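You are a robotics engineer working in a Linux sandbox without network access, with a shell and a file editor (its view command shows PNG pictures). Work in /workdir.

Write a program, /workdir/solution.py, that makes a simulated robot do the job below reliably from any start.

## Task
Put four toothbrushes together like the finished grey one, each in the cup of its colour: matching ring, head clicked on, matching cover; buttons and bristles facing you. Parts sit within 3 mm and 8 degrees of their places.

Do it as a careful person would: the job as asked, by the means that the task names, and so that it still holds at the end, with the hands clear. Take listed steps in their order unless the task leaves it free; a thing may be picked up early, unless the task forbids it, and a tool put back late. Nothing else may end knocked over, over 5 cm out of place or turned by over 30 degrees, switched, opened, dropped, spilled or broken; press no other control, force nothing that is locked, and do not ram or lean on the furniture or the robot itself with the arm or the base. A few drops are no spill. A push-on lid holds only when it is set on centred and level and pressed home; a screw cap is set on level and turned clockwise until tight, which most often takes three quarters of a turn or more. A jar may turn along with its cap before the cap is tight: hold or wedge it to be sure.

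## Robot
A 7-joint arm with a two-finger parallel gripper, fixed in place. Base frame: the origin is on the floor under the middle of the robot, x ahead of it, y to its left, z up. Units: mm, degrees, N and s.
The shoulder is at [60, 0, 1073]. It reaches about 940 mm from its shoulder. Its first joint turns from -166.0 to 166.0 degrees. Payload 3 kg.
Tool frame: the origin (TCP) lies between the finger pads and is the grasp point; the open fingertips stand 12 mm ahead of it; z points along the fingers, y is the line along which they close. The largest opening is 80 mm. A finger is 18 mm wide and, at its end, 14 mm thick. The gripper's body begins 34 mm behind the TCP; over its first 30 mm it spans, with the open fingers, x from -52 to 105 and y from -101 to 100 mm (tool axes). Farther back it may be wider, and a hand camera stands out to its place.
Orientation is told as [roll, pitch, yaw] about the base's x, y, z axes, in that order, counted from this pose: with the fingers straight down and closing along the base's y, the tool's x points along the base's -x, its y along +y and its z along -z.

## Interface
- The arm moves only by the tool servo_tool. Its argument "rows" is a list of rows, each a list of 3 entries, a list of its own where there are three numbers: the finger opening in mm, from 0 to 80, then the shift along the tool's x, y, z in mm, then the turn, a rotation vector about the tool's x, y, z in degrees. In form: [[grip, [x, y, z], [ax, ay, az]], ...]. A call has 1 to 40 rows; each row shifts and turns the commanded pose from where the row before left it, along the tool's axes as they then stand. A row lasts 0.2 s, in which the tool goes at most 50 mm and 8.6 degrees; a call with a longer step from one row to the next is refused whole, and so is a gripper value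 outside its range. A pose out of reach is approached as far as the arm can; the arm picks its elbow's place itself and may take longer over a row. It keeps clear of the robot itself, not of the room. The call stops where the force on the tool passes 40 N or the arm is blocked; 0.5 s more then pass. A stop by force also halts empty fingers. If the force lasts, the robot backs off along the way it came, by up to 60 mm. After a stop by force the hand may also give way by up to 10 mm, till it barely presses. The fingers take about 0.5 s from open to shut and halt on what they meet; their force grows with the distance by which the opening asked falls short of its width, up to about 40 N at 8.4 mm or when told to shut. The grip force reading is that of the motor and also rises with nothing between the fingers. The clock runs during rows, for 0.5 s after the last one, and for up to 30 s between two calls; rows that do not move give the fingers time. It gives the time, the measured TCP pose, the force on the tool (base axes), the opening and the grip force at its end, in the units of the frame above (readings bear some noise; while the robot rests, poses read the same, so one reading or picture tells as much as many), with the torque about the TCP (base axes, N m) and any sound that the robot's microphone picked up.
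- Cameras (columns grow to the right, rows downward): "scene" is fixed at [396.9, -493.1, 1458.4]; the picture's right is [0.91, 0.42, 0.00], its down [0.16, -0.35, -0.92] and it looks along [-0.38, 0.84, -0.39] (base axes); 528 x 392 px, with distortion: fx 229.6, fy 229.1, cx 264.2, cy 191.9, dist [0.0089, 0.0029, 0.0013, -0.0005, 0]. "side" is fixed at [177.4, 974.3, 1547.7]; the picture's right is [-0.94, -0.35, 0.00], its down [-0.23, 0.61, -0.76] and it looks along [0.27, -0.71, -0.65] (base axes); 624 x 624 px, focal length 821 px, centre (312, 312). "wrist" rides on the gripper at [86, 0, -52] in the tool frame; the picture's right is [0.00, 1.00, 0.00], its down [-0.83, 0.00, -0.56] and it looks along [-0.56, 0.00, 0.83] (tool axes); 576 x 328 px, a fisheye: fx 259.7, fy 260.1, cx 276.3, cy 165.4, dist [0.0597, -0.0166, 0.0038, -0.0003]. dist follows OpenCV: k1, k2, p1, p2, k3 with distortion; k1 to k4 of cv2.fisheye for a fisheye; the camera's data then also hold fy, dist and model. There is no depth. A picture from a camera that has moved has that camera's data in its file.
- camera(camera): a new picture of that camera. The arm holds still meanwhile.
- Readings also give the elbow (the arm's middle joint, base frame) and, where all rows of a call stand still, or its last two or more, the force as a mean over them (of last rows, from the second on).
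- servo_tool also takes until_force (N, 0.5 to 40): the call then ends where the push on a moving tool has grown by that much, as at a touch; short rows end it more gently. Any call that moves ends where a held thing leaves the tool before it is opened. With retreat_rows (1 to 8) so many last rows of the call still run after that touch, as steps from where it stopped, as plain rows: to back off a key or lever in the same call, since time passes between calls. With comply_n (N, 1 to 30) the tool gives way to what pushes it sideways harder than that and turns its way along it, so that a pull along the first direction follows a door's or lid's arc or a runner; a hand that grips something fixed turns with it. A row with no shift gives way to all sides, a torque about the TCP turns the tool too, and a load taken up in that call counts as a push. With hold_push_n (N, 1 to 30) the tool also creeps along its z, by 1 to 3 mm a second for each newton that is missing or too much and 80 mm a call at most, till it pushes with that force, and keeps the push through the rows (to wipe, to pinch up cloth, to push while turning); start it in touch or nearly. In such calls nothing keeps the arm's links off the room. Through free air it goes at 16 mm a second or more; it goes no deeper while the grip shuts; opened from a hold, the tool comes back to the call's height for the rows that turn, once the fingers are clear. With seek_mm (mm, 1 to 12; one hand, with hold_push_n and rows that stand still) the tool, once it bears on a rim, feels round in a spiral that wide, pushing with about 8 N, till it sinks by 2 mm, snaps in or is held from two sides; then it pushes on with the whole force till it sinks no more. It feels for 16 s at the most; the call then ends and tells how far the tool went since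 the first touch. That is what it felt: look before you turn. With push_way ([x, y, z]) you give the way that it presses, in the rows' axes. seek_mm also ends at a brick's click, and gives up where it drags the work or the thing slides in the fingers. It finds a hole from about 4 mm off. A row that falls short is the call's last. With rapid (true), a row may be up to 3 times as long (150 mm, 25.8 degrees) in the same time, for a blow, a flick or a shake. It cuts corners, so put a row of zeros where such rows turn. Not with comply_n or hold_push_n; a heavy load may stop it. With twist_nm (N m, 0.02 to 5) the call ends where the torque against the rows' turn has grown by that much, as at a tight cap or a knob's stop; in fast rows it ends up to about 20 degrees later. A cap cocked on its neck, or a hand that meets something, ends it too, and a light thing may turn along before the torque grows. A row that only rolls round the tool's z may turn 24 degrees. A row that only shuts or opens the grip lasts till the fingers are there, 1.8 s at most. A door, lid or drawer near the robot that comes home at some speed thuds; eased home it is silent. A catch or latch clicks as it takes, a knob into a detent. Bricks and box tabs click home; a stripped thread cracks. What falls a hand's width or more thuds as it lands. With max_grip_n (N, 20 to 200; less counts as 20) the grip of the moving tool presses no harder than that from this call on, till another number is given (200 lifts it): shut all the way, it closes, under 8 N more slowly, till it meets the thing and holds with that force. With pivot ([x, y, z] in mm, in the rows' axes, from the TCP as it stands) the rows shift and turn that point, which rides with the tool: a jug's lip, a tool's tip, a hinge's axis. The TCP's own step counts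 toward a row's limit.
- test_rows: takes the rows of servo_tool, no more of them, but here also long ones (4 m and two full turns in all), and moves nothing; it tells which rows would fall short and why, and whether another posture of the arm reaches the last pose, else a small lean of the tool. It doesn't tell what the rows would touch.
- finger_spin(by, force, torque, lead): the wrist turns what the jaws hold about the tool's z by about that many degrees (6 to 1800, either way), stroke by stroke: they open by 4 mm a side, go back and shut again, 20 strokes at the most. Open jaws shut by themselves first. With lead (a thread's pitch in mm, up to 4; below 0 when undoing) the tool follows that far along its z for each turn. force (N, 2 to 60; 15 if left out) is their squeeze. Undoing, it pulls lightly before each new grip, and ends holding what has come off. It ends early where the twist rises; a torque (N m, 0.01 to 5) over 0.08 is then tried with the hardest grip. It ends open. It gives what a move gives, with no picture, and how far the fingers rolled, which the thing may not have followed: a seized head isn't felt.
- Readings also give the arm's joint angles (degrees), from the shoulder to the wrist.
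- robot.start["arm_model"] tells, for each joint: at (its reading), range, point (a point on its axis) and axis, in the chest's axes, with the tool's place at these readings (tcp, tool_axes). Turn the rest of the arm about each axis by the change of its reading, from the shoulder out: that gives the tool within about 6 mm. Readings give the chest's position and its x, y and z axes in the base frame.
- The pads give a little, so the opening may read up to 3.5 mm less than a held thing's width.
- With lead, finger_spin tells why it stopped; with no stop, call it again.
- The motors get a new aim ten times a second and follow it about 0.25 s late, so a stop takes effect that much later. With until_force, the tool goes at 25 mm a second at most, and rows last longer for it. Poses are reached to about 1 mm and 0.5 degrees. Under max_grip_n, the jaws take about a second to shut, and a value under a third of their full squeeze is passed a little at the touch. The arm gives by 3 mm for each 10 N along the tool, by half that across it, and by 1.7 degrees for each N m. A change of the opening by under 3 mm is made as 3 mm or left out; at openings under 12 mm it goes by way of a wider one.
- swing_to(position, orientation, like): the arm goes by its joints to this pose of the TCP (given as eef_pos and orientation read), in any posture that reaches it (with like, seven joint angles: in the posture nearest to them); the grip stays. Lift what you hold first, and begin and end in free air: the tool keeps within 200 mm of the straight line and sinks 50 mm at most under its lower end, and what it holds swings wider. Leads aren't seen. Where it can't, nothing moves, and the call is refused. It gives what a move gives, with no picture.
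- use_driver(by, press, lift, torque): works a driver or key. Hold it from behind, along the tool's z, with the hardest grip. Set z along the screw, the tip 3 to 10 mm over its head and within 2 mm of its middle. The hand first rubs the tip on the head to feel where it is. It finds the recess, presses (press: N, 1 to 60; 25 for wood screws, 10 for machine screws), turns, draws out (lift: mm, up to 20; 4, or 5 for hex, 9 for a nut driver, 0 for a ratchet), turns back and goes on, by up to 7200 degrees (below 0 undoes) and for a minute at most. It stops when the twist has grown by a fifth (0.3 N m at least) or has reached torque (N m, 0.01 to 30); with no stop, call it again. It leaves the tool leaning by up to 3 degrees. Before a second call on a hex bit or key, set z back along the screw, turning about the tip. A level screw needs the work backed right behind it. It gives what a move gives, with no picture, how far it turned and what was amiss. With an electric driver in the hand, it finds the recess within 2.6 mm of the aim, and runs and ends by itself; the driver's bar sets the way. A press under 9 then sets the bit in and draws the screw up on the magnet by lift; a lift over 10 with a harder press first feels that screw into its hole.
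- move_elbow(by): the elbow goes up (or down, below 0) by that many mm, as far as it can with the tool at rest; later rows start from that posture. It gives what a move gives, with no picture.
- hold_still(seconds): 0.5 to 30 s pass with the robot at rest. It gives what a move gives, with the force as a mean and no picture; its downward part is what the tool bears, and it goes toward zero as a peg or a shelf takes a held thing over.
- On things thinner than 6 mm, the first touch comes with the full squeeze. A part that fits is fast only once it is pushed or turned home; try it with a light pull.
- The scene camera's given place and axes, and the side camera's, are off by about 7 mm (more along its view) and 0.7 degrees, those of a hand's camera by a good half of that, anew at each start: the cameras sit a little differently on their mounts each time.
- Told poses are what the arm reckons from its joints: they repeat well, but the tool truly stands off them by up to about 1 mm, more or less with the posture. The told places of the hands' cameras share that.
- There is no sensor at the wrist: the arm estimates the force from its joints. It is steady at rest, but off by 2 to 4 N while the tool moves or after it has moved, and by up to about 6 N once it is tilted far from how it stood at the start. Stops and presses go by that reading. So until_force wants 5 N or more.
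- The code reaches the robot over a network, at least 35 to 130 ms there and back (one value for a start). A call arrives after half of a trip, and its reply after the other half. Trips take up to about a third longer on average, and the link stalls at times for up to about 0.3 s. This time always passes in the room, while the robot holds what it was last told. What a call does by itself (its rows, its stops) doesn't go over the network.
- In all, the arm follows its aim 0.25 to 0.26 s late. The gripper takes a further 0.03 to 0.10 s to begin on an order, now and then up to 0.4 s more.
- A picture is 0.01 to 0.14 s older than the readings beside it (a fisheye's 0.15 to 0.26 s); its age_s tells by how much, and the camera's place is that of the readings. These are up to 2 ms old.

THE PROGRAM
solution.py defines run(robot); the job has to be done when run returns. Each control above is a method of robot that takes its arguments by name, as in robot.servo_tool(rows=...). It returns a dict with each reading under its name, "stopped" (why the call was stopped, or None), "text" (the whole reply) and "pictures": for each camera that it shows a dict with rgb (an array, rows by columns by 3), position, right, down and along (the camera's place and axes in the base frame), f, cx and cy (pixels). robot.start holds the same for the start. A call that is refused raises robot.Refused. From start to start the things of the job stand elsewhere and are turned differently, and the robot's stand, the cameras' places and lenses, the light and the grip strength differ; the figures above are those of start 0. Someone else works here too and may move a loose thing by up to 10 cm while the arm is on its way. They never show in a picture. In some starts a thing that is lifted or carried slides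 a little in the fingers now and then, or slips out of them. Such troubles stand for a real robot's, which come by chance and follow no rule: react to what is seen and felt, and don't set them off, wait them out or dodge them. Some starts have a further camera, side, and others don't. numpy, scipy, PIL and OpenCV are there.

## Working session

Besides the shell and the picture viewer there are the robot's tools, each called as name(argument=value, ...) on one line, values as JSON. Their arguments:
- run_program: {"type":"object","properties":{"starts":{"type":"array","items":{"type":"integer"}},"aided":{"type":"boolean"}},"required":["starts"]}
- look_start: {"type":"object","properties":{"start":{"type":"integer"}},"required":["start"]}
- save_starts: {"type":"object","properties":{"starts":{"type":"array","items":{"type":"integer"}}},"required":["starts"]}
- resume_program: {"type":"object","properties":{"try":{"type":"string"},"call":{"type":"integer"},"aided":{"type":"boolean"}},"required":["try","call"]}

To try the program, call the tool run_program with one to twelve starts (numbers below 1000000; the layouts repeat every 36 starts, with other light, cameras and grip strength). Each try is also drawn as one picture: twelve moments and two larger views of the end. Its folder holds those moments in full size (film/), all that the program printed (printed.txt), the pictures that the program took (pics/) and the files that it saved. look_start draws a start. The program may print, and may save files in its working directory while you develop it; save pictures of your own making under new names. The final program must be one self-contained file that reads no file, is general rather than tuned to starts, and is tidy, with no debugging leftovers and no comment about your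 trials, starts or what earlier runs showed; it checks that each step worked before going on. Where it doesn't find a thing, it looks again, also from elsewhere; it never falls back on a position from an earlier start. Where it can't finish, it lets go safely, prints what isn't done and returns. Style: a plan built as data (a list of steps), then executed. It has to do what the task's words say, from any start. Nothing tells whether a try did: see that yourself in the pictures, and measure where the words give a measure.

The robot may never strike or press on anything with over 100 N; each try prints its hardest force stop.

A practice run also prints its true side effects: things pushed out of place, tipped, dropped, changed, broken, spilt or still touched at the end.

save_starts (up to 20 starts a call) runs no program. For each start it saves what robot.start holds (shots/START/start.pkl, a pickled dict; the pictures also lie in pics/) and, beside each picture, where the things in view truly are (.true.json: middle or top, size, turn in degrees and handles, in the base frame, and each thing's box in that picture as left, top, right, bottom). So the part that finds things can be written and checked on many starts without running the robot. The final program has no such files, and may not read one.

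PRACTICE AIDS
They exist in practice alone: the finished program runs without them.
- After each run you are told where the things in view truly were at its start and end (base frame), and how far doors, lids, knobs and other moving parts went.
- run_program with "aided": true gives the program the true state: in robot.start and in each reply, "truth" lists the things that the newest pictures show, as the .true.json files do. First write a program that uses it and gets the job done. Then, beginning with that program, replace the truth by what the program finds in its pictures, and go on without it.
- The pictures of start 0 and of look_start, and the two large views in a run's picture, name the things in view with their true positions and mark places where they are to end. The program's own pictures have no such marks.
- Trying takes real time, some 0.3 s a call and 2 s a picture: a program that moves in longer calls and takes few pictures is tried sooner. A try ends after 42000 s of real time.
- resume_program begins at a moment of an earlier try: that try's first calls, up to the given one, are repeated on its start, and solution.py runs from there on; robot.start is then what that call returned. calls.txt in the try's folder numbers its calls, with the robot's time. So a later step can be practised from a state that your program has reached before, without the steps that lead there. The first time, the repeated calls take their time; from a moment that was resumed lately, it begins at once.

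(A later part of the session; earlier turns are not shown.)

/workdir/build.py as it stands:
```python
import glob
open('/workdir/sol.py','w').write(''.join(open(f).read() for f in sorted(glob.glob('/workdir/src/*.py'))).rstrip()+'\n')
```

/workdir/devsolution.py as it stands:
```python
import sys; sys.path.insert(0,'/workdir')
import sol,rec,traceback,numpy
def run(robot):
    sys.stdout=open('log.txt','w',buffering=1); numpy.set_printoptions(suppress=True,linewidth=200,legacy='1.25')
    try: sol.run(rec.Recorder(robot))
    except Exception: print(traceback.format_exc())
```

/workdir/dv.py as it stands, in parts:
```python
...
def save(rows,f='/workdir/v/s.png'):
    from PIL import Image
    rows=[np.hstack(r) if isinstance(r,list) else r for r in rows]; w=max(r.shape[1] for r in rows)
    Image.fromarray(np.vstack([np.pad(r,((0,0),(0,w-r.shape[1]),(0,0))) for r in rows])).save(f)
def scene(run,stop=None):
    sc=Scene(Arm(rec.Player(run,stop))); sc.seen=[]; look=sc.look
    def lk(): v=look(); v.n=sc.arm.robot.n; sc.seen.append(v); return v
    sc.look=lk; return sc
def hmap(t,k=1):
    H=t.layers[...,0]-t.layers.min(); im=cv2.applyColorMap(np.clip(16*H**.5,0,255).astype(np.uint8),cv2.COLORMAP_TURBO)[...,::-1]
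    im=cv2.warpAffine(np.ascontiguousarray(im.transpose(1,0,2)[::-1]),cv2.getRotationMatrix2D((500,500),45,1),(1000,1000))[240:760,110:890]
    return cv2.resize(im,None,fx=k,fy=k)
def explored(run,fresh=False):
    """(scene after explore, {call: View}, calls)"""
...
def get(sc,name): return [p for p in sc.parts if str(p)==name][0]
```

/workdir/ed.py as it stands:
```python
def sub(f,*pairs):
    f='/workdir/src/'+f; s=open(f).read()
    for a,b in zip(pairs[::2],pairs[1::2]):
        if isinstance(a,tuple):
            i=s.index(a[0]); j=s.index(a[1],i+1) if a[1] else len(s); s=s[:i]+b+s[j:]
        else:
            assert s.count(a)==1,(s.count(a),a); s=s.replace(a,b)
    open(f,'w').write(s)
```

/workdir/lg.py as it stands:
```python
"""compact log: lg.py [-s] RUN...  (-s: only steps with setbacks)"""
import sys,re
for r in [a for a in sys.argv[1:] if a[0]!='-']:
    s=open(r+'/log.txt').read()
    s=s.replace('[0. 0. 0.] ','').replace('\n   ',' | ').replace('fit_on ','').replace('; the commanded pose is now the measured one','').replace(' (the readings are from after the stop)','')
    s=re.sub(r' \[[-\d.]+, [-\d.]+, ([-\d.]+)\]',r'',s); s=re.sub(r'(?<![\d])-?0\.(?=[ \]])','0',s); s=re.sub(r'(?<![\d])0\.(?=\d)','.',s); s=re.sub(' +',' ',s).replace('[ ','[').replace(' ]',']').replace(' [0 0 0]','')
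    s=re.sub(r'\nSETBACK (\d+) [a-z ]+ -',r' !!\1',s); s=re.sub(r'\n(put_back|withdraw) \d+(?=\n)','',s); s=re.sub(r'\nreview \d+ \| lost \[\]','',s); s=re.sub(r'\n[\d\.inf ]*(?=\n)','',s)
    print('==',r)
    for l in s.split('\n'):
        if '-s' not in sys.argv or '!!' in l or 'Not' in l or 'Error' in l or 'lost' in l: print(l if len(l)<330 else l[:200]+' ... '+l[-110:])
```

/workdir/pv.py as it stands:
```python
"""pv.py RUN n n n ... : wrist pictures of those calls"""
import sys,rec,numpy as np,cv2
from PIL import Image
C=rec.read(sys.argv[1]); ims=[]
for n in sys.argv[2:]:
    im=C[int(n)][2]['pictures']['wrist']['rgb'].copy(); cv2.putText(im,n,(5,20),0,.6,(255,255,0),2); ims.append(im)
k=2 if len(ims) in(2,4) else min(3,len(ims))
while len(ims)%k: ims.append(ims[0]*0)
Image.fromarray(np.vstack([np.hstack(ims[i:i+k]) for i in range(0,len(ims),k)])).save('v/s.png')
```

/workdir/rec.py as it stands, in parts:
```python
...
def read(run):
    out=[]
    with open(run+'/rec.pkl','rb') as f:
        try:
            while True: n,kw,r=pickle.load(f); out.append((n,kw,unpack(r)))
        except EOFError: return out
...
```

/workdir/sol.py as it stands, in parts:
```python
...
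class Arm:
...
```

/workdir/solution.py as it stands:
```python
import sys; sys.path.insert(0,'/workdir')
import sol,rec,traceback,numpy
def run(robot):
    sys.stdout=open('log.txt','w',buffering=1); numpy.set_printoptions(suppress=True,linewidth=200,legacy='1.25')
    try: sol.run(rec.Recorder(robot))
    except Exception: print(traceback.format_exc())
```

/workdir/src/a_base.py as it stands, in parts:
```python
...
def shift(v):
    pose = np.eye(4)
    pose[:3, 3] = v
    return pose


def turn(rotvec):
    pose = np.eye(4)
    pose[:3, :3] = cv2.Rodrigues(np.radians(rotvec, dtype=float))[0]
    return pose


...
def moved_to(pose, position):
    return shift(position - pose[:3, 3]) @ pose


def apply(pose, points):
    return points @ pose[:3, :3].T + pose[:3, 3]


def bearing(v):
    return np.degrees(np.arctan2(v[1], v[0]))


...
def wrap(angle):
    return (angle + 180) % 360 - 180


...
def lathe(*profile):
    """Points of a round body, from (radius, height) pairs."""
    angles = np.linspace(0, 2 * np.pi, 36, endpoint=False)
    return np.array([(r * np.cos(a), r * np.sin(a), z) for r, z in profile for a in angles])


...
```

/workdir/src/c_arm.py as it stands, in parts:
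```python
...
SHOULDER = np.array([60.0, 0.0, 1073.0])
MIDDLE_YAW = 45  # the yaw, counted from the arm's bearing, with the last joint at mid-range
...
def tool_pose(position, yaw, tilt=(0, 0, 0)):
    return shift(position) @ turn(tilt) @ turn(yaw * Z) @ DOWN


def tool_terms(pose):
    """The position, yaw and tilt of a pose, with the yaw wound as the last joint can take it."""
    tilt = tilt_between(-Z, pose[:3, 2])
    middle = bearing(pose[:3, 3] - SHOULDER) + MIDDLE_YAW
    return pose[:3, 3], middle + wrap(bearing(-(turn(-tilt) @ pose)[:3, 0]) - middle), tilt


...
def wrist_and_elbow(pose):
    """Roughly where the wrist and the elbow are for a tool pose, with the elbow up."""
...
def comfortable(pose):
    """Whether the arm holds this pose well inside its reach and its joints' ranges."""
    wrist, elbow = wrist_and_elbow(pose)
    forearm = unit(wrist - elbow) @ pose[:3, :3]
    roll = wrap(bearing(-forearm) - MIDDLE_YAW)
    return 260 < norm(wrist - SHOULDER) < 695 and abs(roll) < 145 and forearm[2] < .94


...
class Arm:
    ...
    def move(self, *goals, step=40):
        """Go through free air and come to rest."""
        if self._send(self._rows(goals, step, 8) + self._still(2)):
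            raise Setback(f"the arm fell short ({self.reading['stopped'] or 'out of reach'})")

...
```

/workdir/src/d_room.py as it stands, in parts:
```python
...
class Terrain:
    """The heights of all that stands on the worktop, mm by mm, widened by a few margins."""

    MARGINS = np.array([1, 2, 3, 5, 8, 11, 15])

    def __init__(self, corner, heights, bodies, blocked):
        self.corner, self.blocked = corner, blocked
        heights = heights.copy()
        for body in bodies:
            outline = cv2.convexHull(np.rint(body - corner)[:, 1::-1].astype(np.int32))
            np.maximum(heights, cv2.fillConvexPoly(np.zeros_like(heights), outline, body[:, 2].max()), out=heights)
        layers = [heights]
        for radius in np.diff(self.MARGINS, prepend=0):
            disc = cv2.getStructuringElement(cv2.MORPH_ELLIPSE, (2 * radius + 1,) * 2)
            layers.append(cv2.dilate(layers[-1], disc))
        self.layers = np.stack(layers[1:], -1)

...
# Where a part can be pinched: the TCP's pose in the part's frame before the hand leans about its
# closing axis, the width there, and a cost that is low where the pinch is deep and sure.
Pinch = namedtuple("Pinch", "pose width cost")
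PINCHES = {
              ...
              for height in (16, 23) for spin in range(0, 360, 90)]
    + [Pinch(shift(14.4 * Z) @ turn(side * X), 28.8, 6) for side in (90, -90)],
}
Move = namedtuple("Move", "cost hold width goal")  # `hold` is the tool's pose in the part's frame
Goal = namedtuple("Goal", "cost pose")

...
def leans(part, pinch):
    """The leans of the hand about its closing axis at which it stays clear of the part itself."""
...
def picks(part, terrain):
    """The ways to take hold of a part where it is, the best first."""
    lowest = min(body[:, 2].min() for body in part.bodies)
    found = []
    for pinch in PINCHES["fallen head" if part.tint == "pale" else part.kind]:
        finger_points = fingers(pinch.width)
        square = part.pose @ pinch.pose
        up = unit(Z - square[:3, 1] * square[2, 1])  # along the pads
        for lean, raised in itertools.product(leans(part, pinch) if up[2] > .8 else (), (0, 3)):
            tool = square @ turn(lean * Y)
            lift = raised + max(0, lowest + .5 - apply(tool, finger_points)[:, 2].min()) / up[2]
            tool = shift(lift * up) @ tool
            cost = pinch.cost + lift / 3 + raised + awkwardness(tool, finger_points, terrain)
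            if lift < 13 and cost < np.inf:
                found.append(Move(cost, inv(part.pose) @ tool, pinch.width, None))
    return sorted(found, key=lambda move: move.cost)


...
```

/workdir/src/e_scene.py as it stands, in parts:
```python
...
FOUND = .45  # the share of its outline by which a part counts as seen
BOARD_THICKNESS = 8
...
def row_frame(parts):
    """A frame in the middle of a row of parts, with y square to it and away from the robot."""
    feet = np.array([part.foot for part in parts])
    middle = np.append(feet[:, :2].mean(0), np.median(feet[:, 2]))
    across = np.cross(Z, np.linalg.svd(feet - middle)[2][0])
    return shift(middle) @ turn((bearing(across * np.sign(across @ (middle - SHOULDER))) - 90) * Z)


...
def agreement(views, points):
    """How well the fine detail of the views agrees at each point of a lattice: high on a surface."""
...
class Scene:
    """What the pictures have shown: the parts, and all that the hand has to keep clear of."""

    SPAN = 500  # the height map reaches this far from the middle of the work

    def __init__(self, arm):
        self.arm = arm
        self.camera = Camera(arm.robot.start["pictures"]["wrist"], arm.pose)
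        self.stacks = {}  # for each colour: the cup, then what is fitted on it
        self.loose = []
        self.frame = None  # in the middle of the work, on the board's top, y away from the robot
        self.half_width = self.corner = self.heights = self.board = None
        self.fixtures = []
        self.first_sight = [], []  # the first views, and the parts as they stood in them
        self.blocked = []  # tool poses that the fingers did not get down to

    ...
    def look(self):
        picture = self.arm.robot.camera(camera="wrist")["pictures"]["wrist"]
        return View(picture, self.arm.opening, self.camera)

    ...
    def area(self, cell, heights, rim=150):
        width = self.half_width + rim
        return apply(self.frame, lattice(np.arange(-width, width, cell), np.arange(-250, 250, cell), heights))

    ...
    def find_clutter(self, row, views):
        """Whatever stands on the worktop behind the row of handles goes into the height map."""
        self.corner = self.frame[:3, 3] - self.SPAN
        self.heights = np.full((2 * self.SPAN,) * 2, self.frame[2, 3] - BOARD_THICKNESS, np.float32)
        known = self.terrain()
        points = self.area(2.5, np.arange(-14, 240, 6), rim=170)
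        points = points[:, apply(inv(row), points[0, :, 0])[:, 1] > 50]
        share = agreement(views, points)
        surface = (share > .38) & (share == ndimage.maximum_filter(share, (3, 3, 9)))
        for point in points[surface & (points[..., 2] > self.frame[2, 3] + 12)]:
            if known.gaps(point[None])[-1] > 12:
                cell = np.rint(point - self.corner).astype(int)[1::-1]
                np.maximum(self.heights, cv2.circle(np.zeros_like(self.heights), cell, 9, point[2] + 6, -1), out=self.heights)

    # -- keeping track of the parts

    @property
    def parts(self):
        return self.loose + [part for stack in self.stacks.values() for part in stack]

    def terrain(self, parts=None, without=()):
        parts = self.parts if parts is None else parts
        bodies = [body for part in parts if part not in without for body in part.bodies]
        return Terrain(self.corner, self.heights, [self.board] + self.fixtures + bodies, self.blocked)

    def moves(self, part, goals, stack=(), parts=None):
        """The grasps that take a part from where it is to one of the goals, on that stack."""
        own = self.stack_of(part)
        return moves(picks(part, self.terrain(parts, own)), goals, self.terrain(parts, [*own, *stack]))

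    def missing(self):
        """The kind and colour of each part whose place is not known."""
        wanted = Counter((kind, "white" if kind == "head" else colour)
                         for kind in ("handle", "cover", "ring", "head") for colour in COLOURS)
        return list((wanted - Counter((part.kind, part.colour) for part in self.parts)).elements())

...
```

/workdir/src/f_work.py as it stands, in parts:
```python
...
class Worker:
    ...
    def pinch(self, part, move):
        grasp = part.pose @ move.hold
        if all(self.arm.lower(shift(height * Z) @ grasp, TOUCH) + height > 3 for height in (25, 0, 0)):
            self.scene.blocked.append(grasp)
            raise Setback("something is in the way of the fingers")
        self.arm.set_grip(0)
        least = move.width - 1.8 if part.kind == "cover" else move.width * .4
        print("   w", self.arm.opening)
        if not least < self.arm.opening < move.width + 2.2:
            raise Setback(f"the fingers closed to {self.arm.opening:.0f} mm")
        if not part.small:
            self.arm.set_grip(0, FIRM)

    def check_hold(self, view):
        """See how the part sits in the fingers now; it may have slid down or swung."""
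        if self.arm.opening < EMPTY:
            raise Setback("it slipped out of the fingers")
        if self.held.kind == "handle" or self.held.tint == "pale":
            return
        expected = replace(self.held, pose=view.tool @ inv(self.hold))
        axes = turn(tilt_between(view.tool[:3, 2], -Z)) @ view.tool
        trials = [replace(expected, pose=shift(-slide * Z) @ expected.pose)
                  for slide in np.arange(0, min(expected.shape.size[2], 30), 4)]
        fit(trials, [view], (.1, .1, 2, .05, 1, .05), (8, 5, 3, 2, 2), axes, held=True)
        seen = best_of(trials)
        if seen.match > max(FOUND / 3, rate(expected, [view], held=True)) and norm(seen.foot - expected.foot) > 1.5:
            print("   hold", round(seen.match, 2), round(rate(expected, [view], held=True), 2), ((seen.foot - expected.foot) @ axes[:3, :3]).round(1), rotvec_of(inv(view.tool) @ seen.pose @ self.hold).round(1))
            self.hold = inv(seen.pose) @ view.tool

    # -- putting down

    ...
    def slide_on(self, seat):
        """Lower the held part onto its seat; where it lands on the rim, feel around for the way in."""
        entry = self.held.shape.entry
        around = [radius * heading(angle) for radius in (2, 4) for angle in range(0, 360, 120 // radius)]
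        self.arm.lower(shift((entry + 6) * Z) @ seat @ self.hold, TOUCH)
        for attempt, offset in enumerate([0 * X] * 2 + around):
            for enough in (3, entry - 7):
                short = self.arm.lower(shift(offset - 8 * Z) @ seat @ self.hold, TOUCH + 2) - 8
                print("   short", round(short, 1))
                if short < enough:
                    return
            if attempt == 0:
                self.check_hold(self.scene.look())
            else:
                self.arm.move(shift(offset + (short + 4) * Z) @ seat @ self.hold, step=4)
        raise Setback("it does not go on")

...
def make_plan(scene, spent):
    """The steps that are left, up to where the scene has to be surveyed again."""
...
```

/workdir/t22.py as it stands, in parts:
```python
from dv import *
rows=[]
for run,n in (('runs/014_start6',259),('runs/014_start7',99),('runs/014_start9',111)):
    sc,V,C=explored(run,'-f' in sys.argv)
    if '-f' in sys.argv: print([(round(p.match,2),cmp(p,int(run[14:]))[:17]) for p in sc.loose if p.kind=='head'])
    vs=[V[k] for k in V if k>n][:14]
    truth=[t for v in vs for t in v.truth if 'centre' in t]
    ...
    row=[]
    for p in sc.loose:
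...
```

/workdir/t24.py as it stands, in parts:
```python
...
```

```bash
cd /workdir && cat > t25.py <<'E'
from dv import *
import os
for run in ['runs/015_start11','runs/015_start2','runs/015_start9','runs/014_start6','runs/014_start7','runs/014_start5','runs/013_start3','runs/010_start13','runs/010_start19','runs/010_start23']:
    try:
        sc,V,C=explored(run)
        if not hasattr(sc,'first_sight'): sc,V,C=explored(run,True)
    except BaseException as e: print(run,'ERR',e); continue
    views=sc.first_sight[0]; hs=[p for p in sc.loose if p.kind=='handle']; row=moved_to(row_frame(hs),get(sc,'yellow handle').foot)
    if not views: print(run,sc.missing()); continue
    cell=shift(get(sc,'teal cup').foot*(1,1,0)+860*Z)@turn(-45*Z)@shift((-254.7,80,0))
    points = sc.area(2.5, np.arange(-14, 240, 6), rim=170); points = points[:, apply(inv(row), points[0, :, 0])[:, 1] > 50]
    share = agreement(views, points); s=(share > .38) & (share == ndimage.maximum_filter(share, (3, 3, 9)))&(points[...,2]>sc.frame[2,3]+30)
    P=apply(inv(cell),points[s]); S=share[s]; cnt=(norm(P[:,None]-P,axis=2)<25).sum(1)
    jar=(norm(P[:,:2]-(170,115),axis=1)<52)&(P[:,2]<90); pol=(norm(P[:,:2]-(240,130),axis=1)<35)&(P[:,2]<90); bot=(norm(P[:,:2]-(460,105),axis=1)<55)
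    f=~(jar|pol|bot)&(P[:,1]<150)&(P[:,0]<430)
    print(run[5:],'jar',jar.sum(),'pol',[(round(a,2),b) for a,b in zip(S[pol],cnt[pol])][:5],'false',[(*p.astype(int),round(a,2),b) for p,a,b in zip(P[f],S[f],cnt[f])])
E
python t25.py; cat > t26.py <<'E'
from dv import *
import cProfile,pstats
sc,V,C=explored('runs/015_start9'); cProfile.run('make_plan(sc,Counter())','/tmp/p'); pstats.Stats('/tmp/p').sort_stats('cumtime').print_stats(14)
E
python t26.py | tail -18 | cut -c1-120
```

```text
015_start11 jar 12 pol [(0.72, 1)] false [(66, 38, 96, 0.42, 2), (71, 38, 108, 0.43, 2), (71, 143, 42, 0.58, 2), (73, 136, 48, 0.54, 3), (83, 118, 60, 0.38, 2)]
015_start2 jar 10 pol [(0.68, 2), (0.71, 2)] false [(68, 143, 41, 0.43, 1), (291, 38, 107, 0.38, 1)]
015_start9 jar 9 pol [(0.7, 2), (0.7, 2)] false [(68, 146, 41, 0.47, 1)]
014_start6 jar 15 pol [(0.65, 2), (0.71, 4), (0.66, 4), (0.53, 3)] false [(123, 146, 41, 0.39, 1), (268, 106, 53, 0.56, 2), (320, 149, 161, 0.38, 1), (375, 126, 131, 0.4, 1)]
014_start7 jar 11 pol [(0.67, 4), (0.75, 4), (0.64, 4), (0.75, 4)] false [(-46, 86, 72, 0.44, 1), (73, 133, 48, 0.38, 1), (125, 142, 42, 0.4, 1), (355, 65, 198, 0.41, 1), (417, 69, 114, 0.42, 2)]
014_start5 jar 8 pol [(0.73, 1)] false [(69, 144, 42, 0.41, 1), (132, 78, 72, 0.52, 2)]
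013_start3 jar 9 pol [(0.72, 1)] false [(70, 147, 42, 0.45, 1)]
010_start13 jar 10 pol [(0.69, 1)] false [(-106, 118, 233, 0.42, 1), (-12, 47, 41, 0.44, 2), (-7, 48, 47, 0.44, 2), (160, 52, 59, 0.42, 2)]
010_start19 jar 12 pol [(0.39, 3), (0.66, 4), (0.41, 4), (0.8, 5), (0.57, 5)] false [(-141, 68, 197, 0.38, 1), (-8, 148, 47, 0.46, 5), (6, 148, 59, 0.42, 4), (66, 133, 101, 0.39, 1), (78, 133, 59, 0.4, 4), (78, 148, 47, 0.38, 3), (83, 128, 65, 0.42, 4), (86, 123, 71, 0.42, 5), (91, 116, 77, 0.41, 5), (93, 108, 83, 0.42, 5), (98, 101, 89, 0.41, 4), (101, 96, 95, 0.39, 3), (128, 41, 41, 0.46, 1), (151, 63, 53, 0.51, 2), (268, 103, 41, 0.59, 1), (411, 59, 215, 0.47, 4), (416, 41, 221, 0.48, 2)]
010_start23 jar 16 pol [(0.65, 2), (0.65, 2)] false []

   ncalls  tottime  percall  cumtime  percall filename:lineno(function)
        1    0.000    0.000   30.839   30.839 {built-in method builtins.exec}
        1    0.000    0.000   30.839   30.839 <string>:1(<module>)
        1    0.001    0.001   30.839   30.839 /workdir/sol.py:1544(make_plan)
       32    0.000    0.000   30.836    0.964 /workdir/sol.py:1552(<genexpr>)
    32/16    0.000    0.000   30.836    1.927 {built-in method builtins.next}
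       32    0.000    0.000   30.836    0.964 /workdir/sol.py:1551(<genexpr>)
       16    0.028    0.002   30.836    1.927 /workdir/sol.py:1525(best_option)
       40    0.326    0.008   23.958    0.599 /workdir/sol.py:883(picks)
    25003    0.121    0.000   22.477    0.001 /workdir/sol.py:860(awkwardness)
       16    0.033    0.002   15.406    0.963 /workdir/sol.py:1170(moves)
    16129    0.136    0.000   13.477    0.001 /workdir/sol.py:795(clearance)
    41132    1.218    0.000   10.626    0.000 /workdir/sol.py:633(wrist_and_elbow)
    25003    0.194    0.000    7.051    0.000 /workdir/sol.py:651(comfortable)
```

```bash
cd /workdir && python - <<'E'
from ed import sub
sub('e_scene.py','(share > .38)','(share > .48)',
('''                cell = np.rint(point - self.corner)''','''    # -- keeping track'''),'''                self.fixtures.append(point + lathe((11, 6)))

''',
('        self.corner = self.frame[:3, 3] - self.SPAN','        known = self.terrain()'),'',
'''    SPAN = 500  # the height map reaches this far from the middle of the work

''','',
'self.half_width = self.corner = self.heights = self.board = None','self.half_width = self.board = None',
'goes into the height map.','counts as a fixture.',
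'Terrain(self.corner, self.heights, [self.board]','Terrain(self.frame[:3, 3] - BOARD_THICKNESS * Z, [self.board]')
sub('d_room.py',
('    def __init__(self, corner, heights','        layers = [heights]'),'''    SPAN = 480  # from the middle to the edges

    def __init__(self, middle, bodies, blocked):
        self.corner, self.blocked = middle - self.SPAN, blocked
        heights = np.full((2 * self.SPAN,) * 2, middle[2], np.float32)
        for body in sorted(bodies, key=lambda body: body[:, 2].max()):
            outline = cv2.convexHull(np.rint(body - self.corner)[:, 1::-1].astype(np.int32))
            cv2.fillConvexPoly(heights, outline, body[:, 2].max())
''','''11, 15])

    SPAN''','''11, 15])
    SPAN''')
E
cat > t25.py <<'E'
from dv import *
ims=[]
for run in ['runs/015_start11','runs/015_start2','runs/015_start9','runs/014_start5','runs/010_start13','runs/010_start19']:
    sc,V,C=explored(run,True); ims.append(hmap(sc.terrain(),.7)); make_plan(sc,Counter())
save([ims[:3],ims[3:]])
E
python t25.py
```

```text
bha:40 yha:23 bri:28 pha:23 yri:27@4 bhe:8 tha:23 pri:35@7 yhe:6 bco:58@3 tri:17 phe:6 yco:27@6 the:6 pco:6 tco:21@15 
bha:39 yha:23 bri:16 pha:23 yri:11 bhe:8 tha:23 pri:9 yhe:6 bco:27@3 tri:9 phe:6 yco:10 the:6 pco:7 tco:31@15 
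bha:40 yha:23 bri:15 pha:23 yri:10 bhe:8 tha:23 pri:10 yhe:6 bco:10 tri:47@3 phe:6 yco:22@1 the:7 pco:10 tco:9 
bha:39 yha:23 bri:15 pha:23 yri:10 bhe:8 tha:23 pri:12 yhe:6 bco:22@1 tri:18 phe:6 yco:7 the:6 pco:9 tco:6 
bha:39 yha:23 bri:15 pha:23 yri:25 bhe:8 tha:23 pri:9 yhe:6 bco:21@3 tri:8 phe:6 yco:11 the:6 pco:10 tco:6 
bha:39 yha:24 pha:24 yri:42@3 bri:46@4 bhe:10 tha:24 pri:17 yhe:6 bco:30@2 tri:9 phe:6 yco:44@1 the:6 pco:10 tco:9 
```

View /workdir/v/s.png

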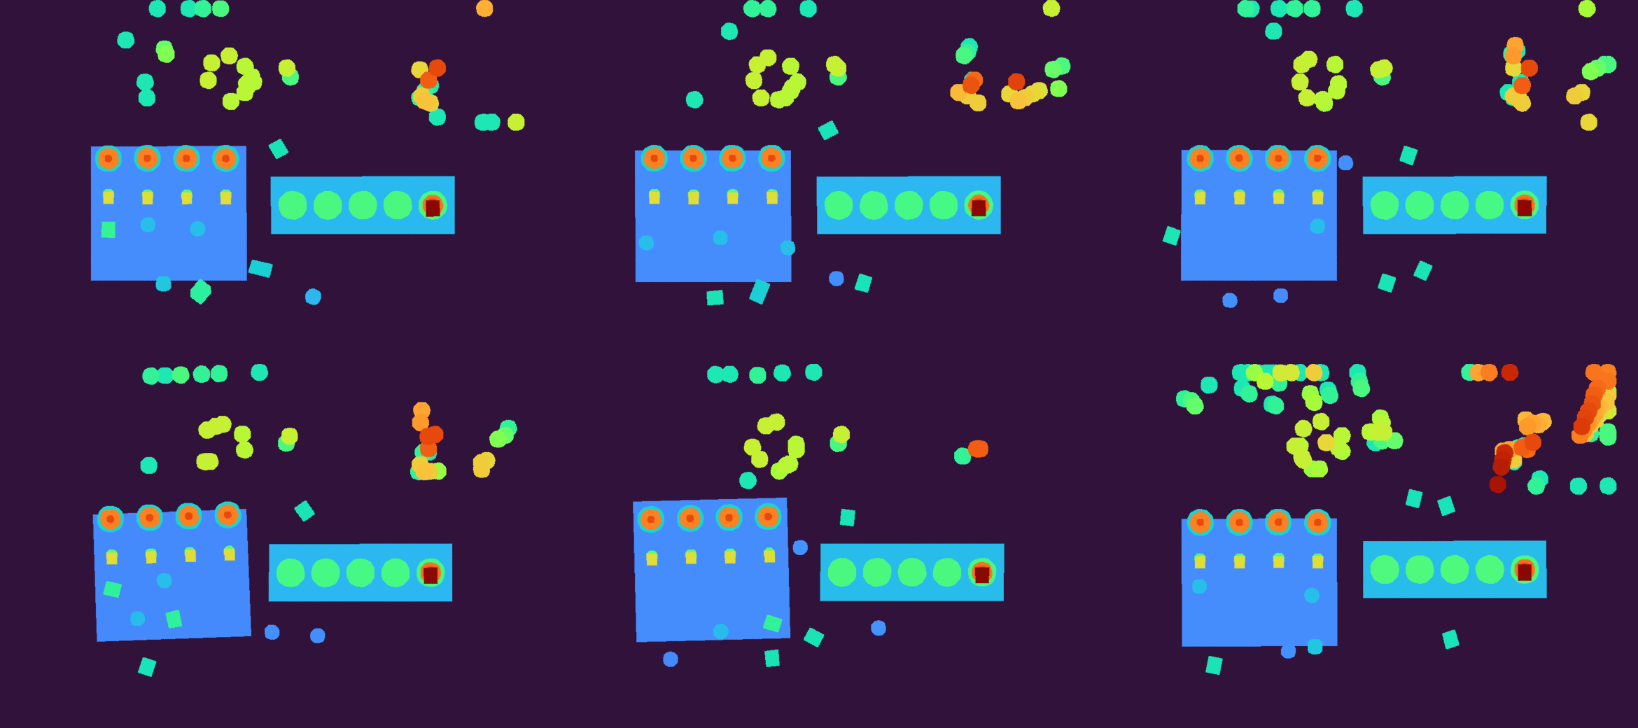

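```bash
cd /workdir && python - <<'E'
from ed import sub
sub('e_scene.py','point + lathe((11, 6))','point + lathe((7 + (point[2] - self.frame[2, 3]) / 10, 6))')
E
python build.py; cp devsolution.py solution.py
```

```text
(no output)
```

run_program(starts=[11,2,9], aided=true)

```text
start 11: the program ran to its end; ended at 1180 s after 639 calls; force stops 0; side effects: none; picture: runs/019_start11/film.png
truly, at the start (base frame, mm): toothbrush handle middle [467.0, 506.0, 950.0], turned -45.0 degrees; marker ring middle [361.0, 477.0, 872.0], turned 161.0 degrees; bristle cover middle [347.0, 357.0, 878.0], turned -84.0 degrees; toothbrush handle middle [428.0, 545.0, 950.0], turned -45.0 degrees; marker ring middle [317.0, 402.0, 869.0], turned -26.0 degrees; bristle cover middle [316.0, 513.0, 882.0], turned -45.0 degrees; toothbrush handle middle [388.0, 585.0, 950.0], turned -45.0 degrees; marker ring middle [455.0, 238.0, 864.0], turned 85.0 degrees; bristle cover middle [431.0, 318.0, 870.0], turned -150.0 degrees; toothbrush handle middle [507.0, 466.0, 950.0], turned -45.0 degrees; marker ring middle [407.0, 423.0, 872.0], turned -108.0 degrees; bristle cover middle [570.0, 422.0, 874.0], turned -15.0 degrees; brush head middle [350.0, 546.0, 910.0], turned -45.0 degrees; brush head middle [389.0, 507.0, 910.0], turned -45.0 degrees; brush head middle [429.0, 467.0, 910.0], turned -45.0 degrees; brush head middle [468.0, 427.0, 910.0], turned -45.0 degrees
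truly, at the end (base frame, mm): toothbrush handle middle [527.0, 350.0, 958.0], turned -45.0 degrees; marker ring middle [527.0, 350.0, 1015.0], turned 40.0 degrees; bristle cover middle [525.0, 347.0, 1092.0], turned -45.0 degrees; toothbrush handle middle [562.0, 315.0, 958.0], turned -45.0 degrees; marker ring middle [563.0, 315.0, 1015.0], turned 29.0 degrees; bristle cover middle [559.0, 312.0, 1092.0], turned -45.0 degrees; toothbrush handle middle [597.0, 279.0, 958.0], turned -45.0 degrees; marker ring middle [597.0, 279.0, 1015.0], turned 113.0 degrees; bristle cover middle [594.0, 276.0, 1092.0], turned 135.0 degrees; toothbrush handle middle [632.0, 244.0, 958.0], turned -44.0 degrees; marker ring middle [632.0, 244.0, 1015.0], turned 117.0 degrees; bristle cover middle [570.0, 422.0, 874.0], turned -15.0 degrees; brush head middle [525.0, 348.0, 1062.0], turned -45.0 degrees; brush head middle [560.0, 313.0, 1062.0], turned -45.0 degrees; brush head middle [595.0, 277.0, 1062.0], turned -45.0 degrees; brush head middle [631.0, 243.0, 1062.0], turned -44.0 degrees

start 2: the program ran to its end; ended at 728 s after 374 calls; force stops 0; side effects: none; picture: runs/019_start2/film.png
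truly, at the start (base frame, mm): toothbrush handle middle [503.0, 470.0, 950.0], turned -45.0 degrees; marker ring middle [410.0, 402.0, 872.0], turned 4.0 degrees; bristle cover middle [395.0, 308.0, 870.0], turned -69.0 degrees; toothbrush handle middle [463.0, 510.0, 950.0], turned -45.0 degrees; marker ring middle [468.0, 324.0, 872.0], turned -180.0 degrees; bristle cover middle [344.0, 347.0, 874.0], turned -131.0 degrees; toothbrush handle middle [423.0, 550.0, 950.0], turned -45.0 degrees; marker ring middle [486.0, 243.0, 864.0], turned 57.0 degrees; bristle cover middle [509.0, 212.0, 874.0], turned -62.0 degrees; toothbrush handle middle [542.0, 431.0, 950.0], turned -45.0 degrees; marker ring middle [330.0, 472.0, 872.0], turned -126.0 degrees; bristle cover middle [628.0, 402.0, 874.0], turned 73.0 degrees; brush head middle [385.0, 511.0, 910.0], turned -45.0 degrees; brush head middle [424.0, 471.0, 910.0], turned -45.0 degrees; brush head middle [464.0, 432.0, 910.0], turned -45.0 degrees; brush head middle [504.0, 392.0, 910.0], turned -45.0 degrees
truly, at the end (base frame, mm): toothbrush handle middle [562.0, 315.0, 958.0], turned -44.0 degrees; marker ring middle [562.0, 316.0, 1015.0], turned 63.0 degrees; bristle cover middle [560.0, 312.0, 1092.0], turned 135.0 degrees; toothbrush handle middle [597.0, 280.0, 958.0], turned -46.0 degrees; marker ring middle [598.0, 279.0, 1015.0], turned 134.0 degrees; bristle cover middle [595.0, 277.0, 1092.0], turned -45.0 degrees; toothbrush handle middle [632.0, 244.0, 958.0], turned -45.0 degrees; marker ring middle [633.0, 244.0, 1015.0], turned 61.0 degrees; bristle cover middle [629.0, 242.0, 1092.0], turned -45.0 degrees; toothbrush handle middle [668.0, 208.0, 958.0], turned -45.0 degrees; marker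 ring middle [668.0, 209.0, 1015.0], turned -146.0 degrees; bristle cover middle [665.0, 206.0, 1092.0], turned -45.0 degrees; brush head middle [560.0, 314.0, 1062.0], turned -45.0 degrees; brush head middle [595.0, 278.0, 1062.0], turned -45.0 degrees; brush head middle [630.0, 243.0, 1062.0], turned -45.0 degrees; brush head middle [666.0, 207.0, 1062.0], turned -45.0 degrees

start 9: the program ran to its end; ended at 706 s after 367 calls; force stops 0; side effects: none; picture: runs/019_start9/film.png
truly, at the start (base frame, mm): toothbrush handle middle [432.0, 541.0, 950.0], turned -45.0 degrees; marker ring middle [495.0, 468.0, 864.0], turned 142.0 degrees; bristle cover middle [246.0, 570.0, 874.0], turned -64.0 degrees; toothbrush handle middle [392.0, 581.0, 950.0], turned -45.0 degrees; marker ring middle [403.0, 433.0, 872.0], turned -73.0 degrees; bristle cover middle [465.0, 281.0, 874.0], turned 109.0 degrees; toothbrush handle middle [353.0, 620.0, 950.0], turned -45.0 degrees; marker ring middle [296.0, 400.0, 864.0], turned 3.0 degrees; bristle cover middle [566.0, 413.0, 874.0], turned 116.0 degrees; toothbrush handle middle [471.0, 502.0, 950.0], turned -45.0 degrees; marker ring middle [240.0, 446.0, 864.0], turned 17.0 degrees; bristle cover middle [415.0, 305.0, 874.0], turned 116.0 degrees; brush head middle [314.0, 582.0, 910.0], turned -45.0 degrees; brush head middle [354.0, 542.0, 910.0], turned -45.0 degrees; brush head middle [393.0, 503.0, 910.0], turned -45.0 degrees; brush head middle [433.0, 463.0, 910.0], turned -45.0 degrees
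truly, at the end (base frame, mm): toothbrush handle middle [491.0, 385.0, 958.0], turned -45.0 degrees; marker ring middle [491.0, 386.0, 1015.0], turned 22.0 degrees; bristle cover middle [488.0, 383.0, 1092.0], turned -45.0 degrees; toothbrush handle middle [526.0, 351.0, 958.0], turned -45.0 degrees; marker ring middle [526.0, 351.0, 1015.0], turned 46.0 degrees; bristle cover middle [524.0, 348.0, 1092.0], turned 135.0 degrees; toothbrush handle middle [562.0, 315.0, 958.0], turned -45.0 degrees; marker ring middle [563.0, 314.0, 1015.0], turned 47.0 degrees; bristle cover middle [559.0, 313.0, 1092.0], turned 135.0 degrees; toothbrush handle middle [597.0, 280.0, 958.0], turned -45.0 degrees; marker ring middle [597.0, 280.0, 1015.0], turned 50.0 degrees; bristle cover middle [595.0, 277.0, 1092.0], turned 135.0 degrees; brush head middle [489.0, 383.0, 1062.0], turned -45.0 degrees; brush head middle [525.0, 349.0, 1062.0], turned -45.0 degrees; brush head middle [560.0, 314.0, 1062.0], turned -45.0 degrees; brush head middle [595.0, 278.0, 1062.0], turned -45.0 degrees
```

```bash
cd /workdir; python lg.py runs/019_start2 | cut -c1-220; python lg.py -s runs/019_start11 runs/019_start9 | cut -c1-220; grep -h "hold\|elbow" runs/019_start{9,11}/log.txt; grep -B1 -A3 "blue cover" runs/019_start11/log.txt | head -30;  tail -22 runs/019_start11/log.txt
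```

```text
== runs/019_start2
explore 0
bha:39 yha:23 bri:16 pha:23 yri:14 bhe:8 tha:23 pri:9 yhe:6 bco:27@3 tri:9 phe:6 yco:10 the:6 pco:7 tco:31@15 
blue handle blue 39 | grasp 39 134 [(0, 10), (0, 10)] | w 21.8 | short .9 | seen .65 [.4 -.1 0]
yellow handle yellow 57 | grasp 23 116 [(120, 40), (120, 40)] | w 24.1 | short .2 | seen .73 [-1. -1. .2]
blue ring blue 75 | grasp 16 16 [(20, 20), (5, 20)] | w 17.7 | track .53 [.1 -.1 0] | short 1.1 | seen .48 [-.2 .2 .8]
set_aside blue cover 92 | grasp 12 23 [(73, 10), (60, 10)] | w 20.7
pink handle pink 107 | grasp 23 116 [(120, 40), (120, 40)] | w 24.1 | short 2.9 | seen .79 [-.6 -.1 .2]
yellow ring yellow 125 | grasp 14 14 [(-19, 0), (-5, 0)] | w 17.7 | track .6 [-.3 0 0] | short .5 | seen .52 [0 0 .4]
square blue 142 | track .87 [-.2 .3 0] | spin -.1
white head blue 144 | grasp 8 68 [(45, 0), (45, 0)] | w 11.9 | track .52 | short 6.8 | short 6.7 | push 20 snap | seen .45 [-.2 -.7 -.2]
teal handle teal 164 | grasp 23 116 [(120, 40), (120, 40)] | w 24.1 | short 1.1 | seen .73 [-.1 -1. -.2]
pink ring pink 182 | grasp 9 14 [(50, 0), (5, 0)] | w 18.4 | track .67 [.2 0 0] | short -.5 | seen .54 [0 0 1.3]
square yellow 199 | track .94 [-.3 .4 0] | spin .2
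white head yellow 201 | grasp 6 68 [(45, 0), (45, 0)] | w 11.9 | track .63 [.1 0 0] | short 13.0 | short 7.2 | push 20 snap | seen .49 [-.2 -.2 .1]
blue cover blue 221 | grasp 10 23 [(58, 0), (-45, 0)] | w 20.7 | short 24.5 | short 24.1 | short .7 | seen .94 [.1 -.4 .4] [0 0 1.]
teal ring teal 241 | grasp 9 14 [(42, 0), (100, 0)] | w 18.4 | track .69 [-.8 -.1 0] | short 1.0 | seen .53 [.1 .2 .7]
square pink 258 | track .88 [-.3 .3 0] | spin -.6
white head pink 260 | grasp 6 68 [(45, 0), (45, 0)] | w 11.9 | track .62 [.2 -.1 0] | short 7.1 | short 6.8 | push 20 snap | seen .42 [-.4 -.1 .1]
yellow cover yellow 280 | grasp 8 16 [(28, 0), (45, 0)] | w 17.7 | short .2 | seen .96 [-.4 .1 .7] [0 0 -1.]
square teal 297 | track .88 [.5 -.3 0] | spin 1.4
white head teal 299 | grasp 6 68 [(45, 0), (45, 0)] | w 11.9 | track .47 [.1 -.1 0] | short 12.9 | short 7.3 | push 20 snap | seen .47 [-.6 .4 .3]
pink cover pink 319 | grasp 7 16 [(49, 0), (135, 0)] | w 20.7 | short .8 | seen .86 [0 -.5 .6]
set_aside teal cover 336 | grasp 42 23 [(20, 15), (210, 62)] | w 17.3
teal cover teal 353 | grasp 6 16 [(120, 0), (135, 0)] | w 20.7 | short .6 | seen .95 [-.1 .2 1.] [0 0 2.]

== runs/019_start11
review 432 | elbow 171 39 | lost []
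review 520 | elbow 74 38 | lost []
review 608 | elbow 74 41 | lost []
Not done: the blue brush lacks its cover.
== runs/019_start9
   hold 0.52 0.13 [-0.9  0.1 19.9] [ 0.  -1.1  0. ]
   hold 0.81 0.17 [-0.   0.1  2.4] [ 0.  -0.2 -0. ]
   hold 0.52 0.04 [-0.8  0.  23.5] [ 0. -1. -0.]
   elbow 85 41
   hold 0.84 0.77 [0.1 0.  1.9] [-0.   0.1  0. ]
   elbow 114 48
   hold 0.3 0.16 [-0.   0.1 21. ] [ 0.  -0.1  0. ]
   elbow 400 335
   elbow 171 39
   elbow 74 38
   elbow 74 41
review 462
   lost []
bco:0 
review 491
   lost []
bco:0 
review 520
   elbow 74 38
   lost []
bco:0 
review 550
   lost []
bco:0 
review 579
   lost []
bco:0 
review 608
   elbow 74 41
   lost []

withdraw 638
Not done: the blue brush lacks its cover.
```

```bash
cd /workdir && python lg.py runs/019_start9 runs/019_start11 | grep "hold\|elbow 400\|bha\|set_aside" | cut -c1-250; cat > t27.py <<'E'
from dv import *
C=rec.read(sys.argv[1]); a=Arm.__new__(Arm); last=0
for i,(n,kw,r) in enumerate(C):
    if 'elbow' in r:
        a.reading=r; d=norm(wrist_and_elbow(a.pose)[1]-r['elbow'])
        if d>90 and abs(d-last)>25: print(i,n,round(d),r['elbow'],r['joint angles'],r['eef_pos'],r['orientation'])
        last=d
E
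python t27.py runs/019_start11
```

```text
bha:40 yha:23 bri:15 pha:23 yri:10 bhe:8 tha:23 pri:10 yhe:6 bco:10 tri:41@3 phe:6 yco:22@1 the:7 pco:10 tco:9 
set_aside yellow cover 57 | grasp 8 16 [(25, 10), (60, 10)] | w 17.6
set_aside teal ring 107 | grasp 32 16 [(-50, 30), (190, 30)] | w 17.6
white head yellow 217 | grasp 6 68 [(45, 0), (45, 0)] | w 12.0 | hold .52 .13 [-.9 .1 19.9] [0 -1.1 0] | track .57 [.3 -.2 0] | short 5.3 | short 5.3 | push 20 snap | seen .53 [.6 .2 .1]
bha:40 yha:23 bri:28 pha:23 yri:26@4 bhe:8 tha:23 pri:34@7 yhe:6 tri:17 phe:6 yco:27@6 the:6 pco:6 tco:21@14 bco:0 
set_aside yellow ring 110 | grasp 8 14 [(59, 0), (60, 0)] | w 17.2
yellow ring yellow 130 | grasp 9 14 [(60, 0), (90, 0)] | w 17.2 | hold .81 .17 [0 .1 2.4] [0 -.2 0] | track .71 [-1.1 .1 0] | short .3 | seen .51 [-.2 -.2 .2]
white head blue 149 | grasp 8 68 [(45, 0), (45, 0)] | w 12.0 | hold .52 .04 [-.8 0 23.5] [0 -1. 0] | track .53 [.2 -.1 0] | short 10.6 | short 4.8 | push 20 snap | seen .59 [.4 .1 .1]
set_aside yellow cover 169 | grasp 54 23 [(119, 15), (-60, 62)] | w 17.2 | elbow 85 41 | hold .84 .77 [.1 0 1.9] [0 .1 0]
set_aside pink ring 207 | grasp 22 12 [(51, 17), (69, 10)] | w 17.2
set_aside teal cover 364 | grasp 6 16 [(94, 14), (90, 10)] | w 20.8 | hold .3 .16 [0 .1 21.] [0 -.1 0]
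teal cover teal 381 | grasp 53 16 [(269, 60), (-45, 30)] | w 20.8 | elbow 400 335 | short .4 | seen .94 [.1 0 .8] [0 0 2.]
183 servo_tool 115 [130.0, 171.0, 1342.1] [91.5, 25.8, -64.6, 131.6, 86.3, 86.5, 36.2] [407.3, 382.4, 943.7] [0.4, 61.8, -59.2]
388 servo_tool 402 [355.0, -123.0, 1142.0] [-37.0, 73.5, 74.6, 138.9, -139.9, 12.3, -125.7] [308.7, 447.3, 935.9] [0.0, 60.0, -91.1]
393 servo_tool 400 [355.0, -122.1, 1143.7] [-36.9, 73.1, 74.5, 138.8, -139.1, 11.6, -126.4] [308.6, 446.9, 936.8] [0.0, 60.0, -90.6]
395 move_elbow 335 [343.9, -83.0, 1212.0] [-32.0, 60.3, 76.0, 134.2, -162.1, 4.6, -91.4] [308.6, 447.1, 936.9] [0.0, 60.0, -90.5]
407 servo_tool 144 [173.1, -82.1, 1368.9] [-64.6, 31.2, 126.0, 122.3, -25.1, 78.3, 26.1] [361.0, 361.0, 1158.0] [0.2, -0.1, 45.0]
409 servo_tool 177 [177.0, -124.0, 1352.0] [-71.5, 36.5, 120.1, 120.1, -31.4, 82.0, 14.4] [457.1, 264.1, 1158.8] [-0.2, 0.3, 45.0]
413 servo_tool 157 [283.0, -43.3, 1307.8] [-32.2, 40.7, 85.2, 87.0, -40.5, 89.1, -27.7] [614.8, 297.9, 1158.2] [0.0, 0.0, 79.9]
417 servo_tool 103 [225.0, 21.1, 1354.1] [-21.7, 24.4, 78.8, 95.5, -24.4, 80.2, 50.0] [491.8, 421.1, 1156.9] [0.1, -0.1, 10.3]
425 servo_tool 154 [305.9, 42.0, 1283.0] [-9.4, 46.7, 83.7, 77.7, -46.4, 94.1, -62.3] [540.9, 450.1, 1159.0] [0.2, 0.0, 129.7]
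429 servo_tool 177 [331.1, 15.0, 1255.0] [-14.5, 55.1, 91.2, 74.7, -56.1, 99.4, -141.4] [596.3, 396.6, 1157.9] [-0.3, 0.1, -155.0]
```

```bash
cd /workdir && python tl.py runs/019_start11 373 386 | cut -c1-140; python pv.py runs/019_start11 376 378
```

```text
373 servo 9 6 t 762.5 [346.9, 356.1, 879.6] [-14.0, -2.1, 93.8] F [-1.3, -0.9, 1.3] w 32.8 0.0  
374 servo 4  t 764.3 [346.9, 356.1, 881.5] [-13.9, -2.1, 93.9] F [-1.2, -1.0, 4.2] w 20.8 17.3  
375 servo 8  t 766.6 [346.4, 356.8, 929.7] [-13.9, -2.1, 93.9] F [-0.8, -0.7, 0.1] w 20.8 17.2  
376 camera 
      376 bristle cover [350. 344. 918.] {'yaw': 4.0, 'tilt': 90}
377 servo 8  t 769.1 [310.8, 464.1, 935.9] [-0.1, 9.9, 90.1] F [-1.3, -0.7, 0.2] w 20.8 17.6  
378 camera 
      378 bristle cover [311. 449. 927.] {'yaw': -122.0, 'tilt': 78}
379 servo 12 6 t 772.4 [311.8, 465.2, 899.4] [-0.1, 10.4, 89.6] F [-0.9, -0.9, 2.2] w 20.8 17.2  
380 servo 4  t 774.0 [311.8, 465.2, 899.4] [-0.1, 10.4, 89.6] F [-0.4, -1.0, 2.2] w 32.8 0.0  
381 servo 8  t 776.2 [311.3, 464.7, 949.1] [-0.1, 10.4, 89.6] F [-0.9, -0.4, -0.9] w 32.8 0.0  
382 test_rows 
383 servo 15  t 780.4 [312.0, 463.9, 932.4] [-0.1, -0.2, 160.2] F [-1.0, -0.2, 0.7] w 32.8 0.0  
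384 camera 
      384 bristle cover [308. 449. 877.] {'yaw': -130.0, 'tilt': 90}
385 servo 14  t 784.1 [310.2, 464.0, 933.9] [0.0, 0.1, 90.1] F [-0.4, 0.0, 0.3] w 32.8 0.0  
386 camera 
```

View /workdir/v/s.png

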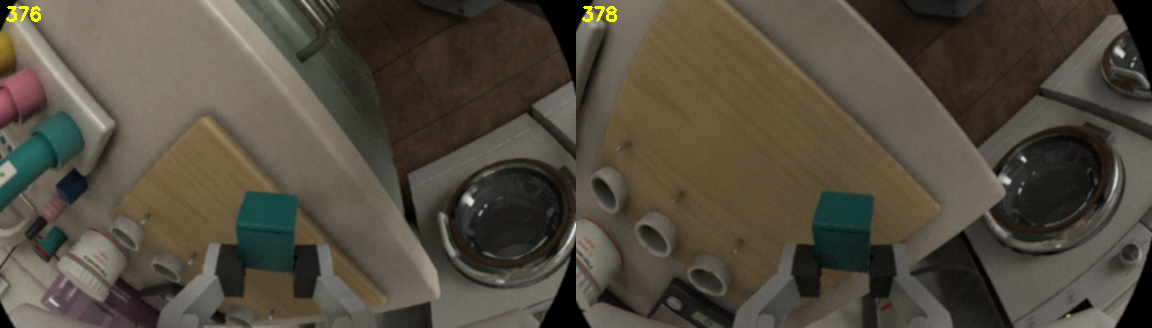

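```bash
cd /workdir && python - <<'E'
from ed import sub
sub('c_arm.py',
'''    roll = wrap(bearing(-forearm) - MIDDLE_YAW)
    return 260 < norm(wrist - SHOULDER) < 695 and abs(roll) < 145 and forearm[2] < .94
''','''    position, yaw, _ = tool_terms(pose)
    rolls = wrap(np.array([bearing(-forearm), yaw - bearing(position - SHOULDER)]) - MIDDLE_YAW)
    return 260 < norm(wrist - SHOULDER) < 695 and abs(rolls).max() < 146 and forearm[2] < .94
''')
sub('d_room.py',
'''# closing axis, the width there, and a cost that is low where the pinch is deep and sure.
Pinch = namedtuple("Pinch", "pose width cost")''','''# closing axis, the width there, and a cost that is low where the pinch is deep and sure. A pinch
# that is not `exact` may turn the part, so it only serves to set it aside.
Pinch = namedtuple("Pinch", "pose width cost exact", defaults=(True,))''',
'''28.8, 6) for side in (90, -90)],
''','''28.8, 6) for side in (90, -90)]
    + [Pinch(tool_pose(height * Z, spin), 27, height / 2, False)
       for height in (16, 23) for spin in range(0, 360, 15) if spin % 90],
''',
'"cost hold width goal")  #','"cost hold width exact goal")  #',
'pinch.width, None))','pinch.width, pinch.exact, None))',
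'''        for lean, raised in itertools.product(leans(part, pinch) if up[2] > .8 else (), (0, 3)):
''','''        if up[2] < .8 or not (pinch.exact or part.upright):
            continue
        for lean, raised in itertools.product(leans(part, pinch), (0, 3)):
''')
sub('e_scene.py',
'''        return moves(picks(part, self.terrain(parts, own)), goals, self.terrain(parts, [*own, *stack]))
''','''        ways = [pick for pick in picks(part, self.terrain(parts, own)) if pick.exact or not stack]
        return moves(ways, goals, self.terrain(parts, [*own, *stack]))
''')
sub('f_work.py',
'if part.kind == "cover" else move.width * .4','if part.kind == "cover" and move.exact else move.width * .4',
'''it may have slid down or swung."""''','''it may have slid down or swung. Tells whether
        it seems askew beyond that."""''',
'''self.held.tint == "pale":
            return
''','''self.held.tint == "pale":
            return False
''',
'''            self.hold = inv(seen.pose) @ view.tool
''','''            self.hold = inv(seen.pose) @ view.tool
        return seen.small and seen.match < FOUND
''',
'''            if attempt == 0:
                self.check_hold(self.scene.look())
            else:
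                self.arm.move(shift(offset + (short + 4) * Z) @ seat @ self.hold, step=4)
''','''            if attempt:
                self.arm.move(shift(offset + (short + 4) * Z) @ seat @ self.hold, step=4)
            elif self.check_hold(self.scene.look()):
                break
''')
E
python t24.py runs/019_start11; cp -r src bak/src019
```

```text
bha:40 yha:23 bri:28 pha:23 yri:26@4 bhe:8 tha:23 pri:34@7 yhe:6 bco:30@3 tri:17 phe:6 yco:27@6 the:6 pco:6 tco:21@15 
47
   blue cover 0 2 [(14, array([ 0., -0., 16.]), [(60, 0), (45, 0)], 1.0)]
   yellow ring 48 3 [(16, array([-1.,  7., 11.]), [(103, 18), (70, 5)], 0.82)]
   yellow cover 90 2 [(54, array([ 0.,  8., 16.]), [(120, 20), (180, 57)], 0.97)]
   pink ring 41 2 [(22, array([-5.,  5., 12.]), [(50, 17), (129, 10)], 0.82)]
   teal cover 16 1 [(6, array([ 0., -0., 16.]), [(94, 11), (90, 10)], 1.0)]
```

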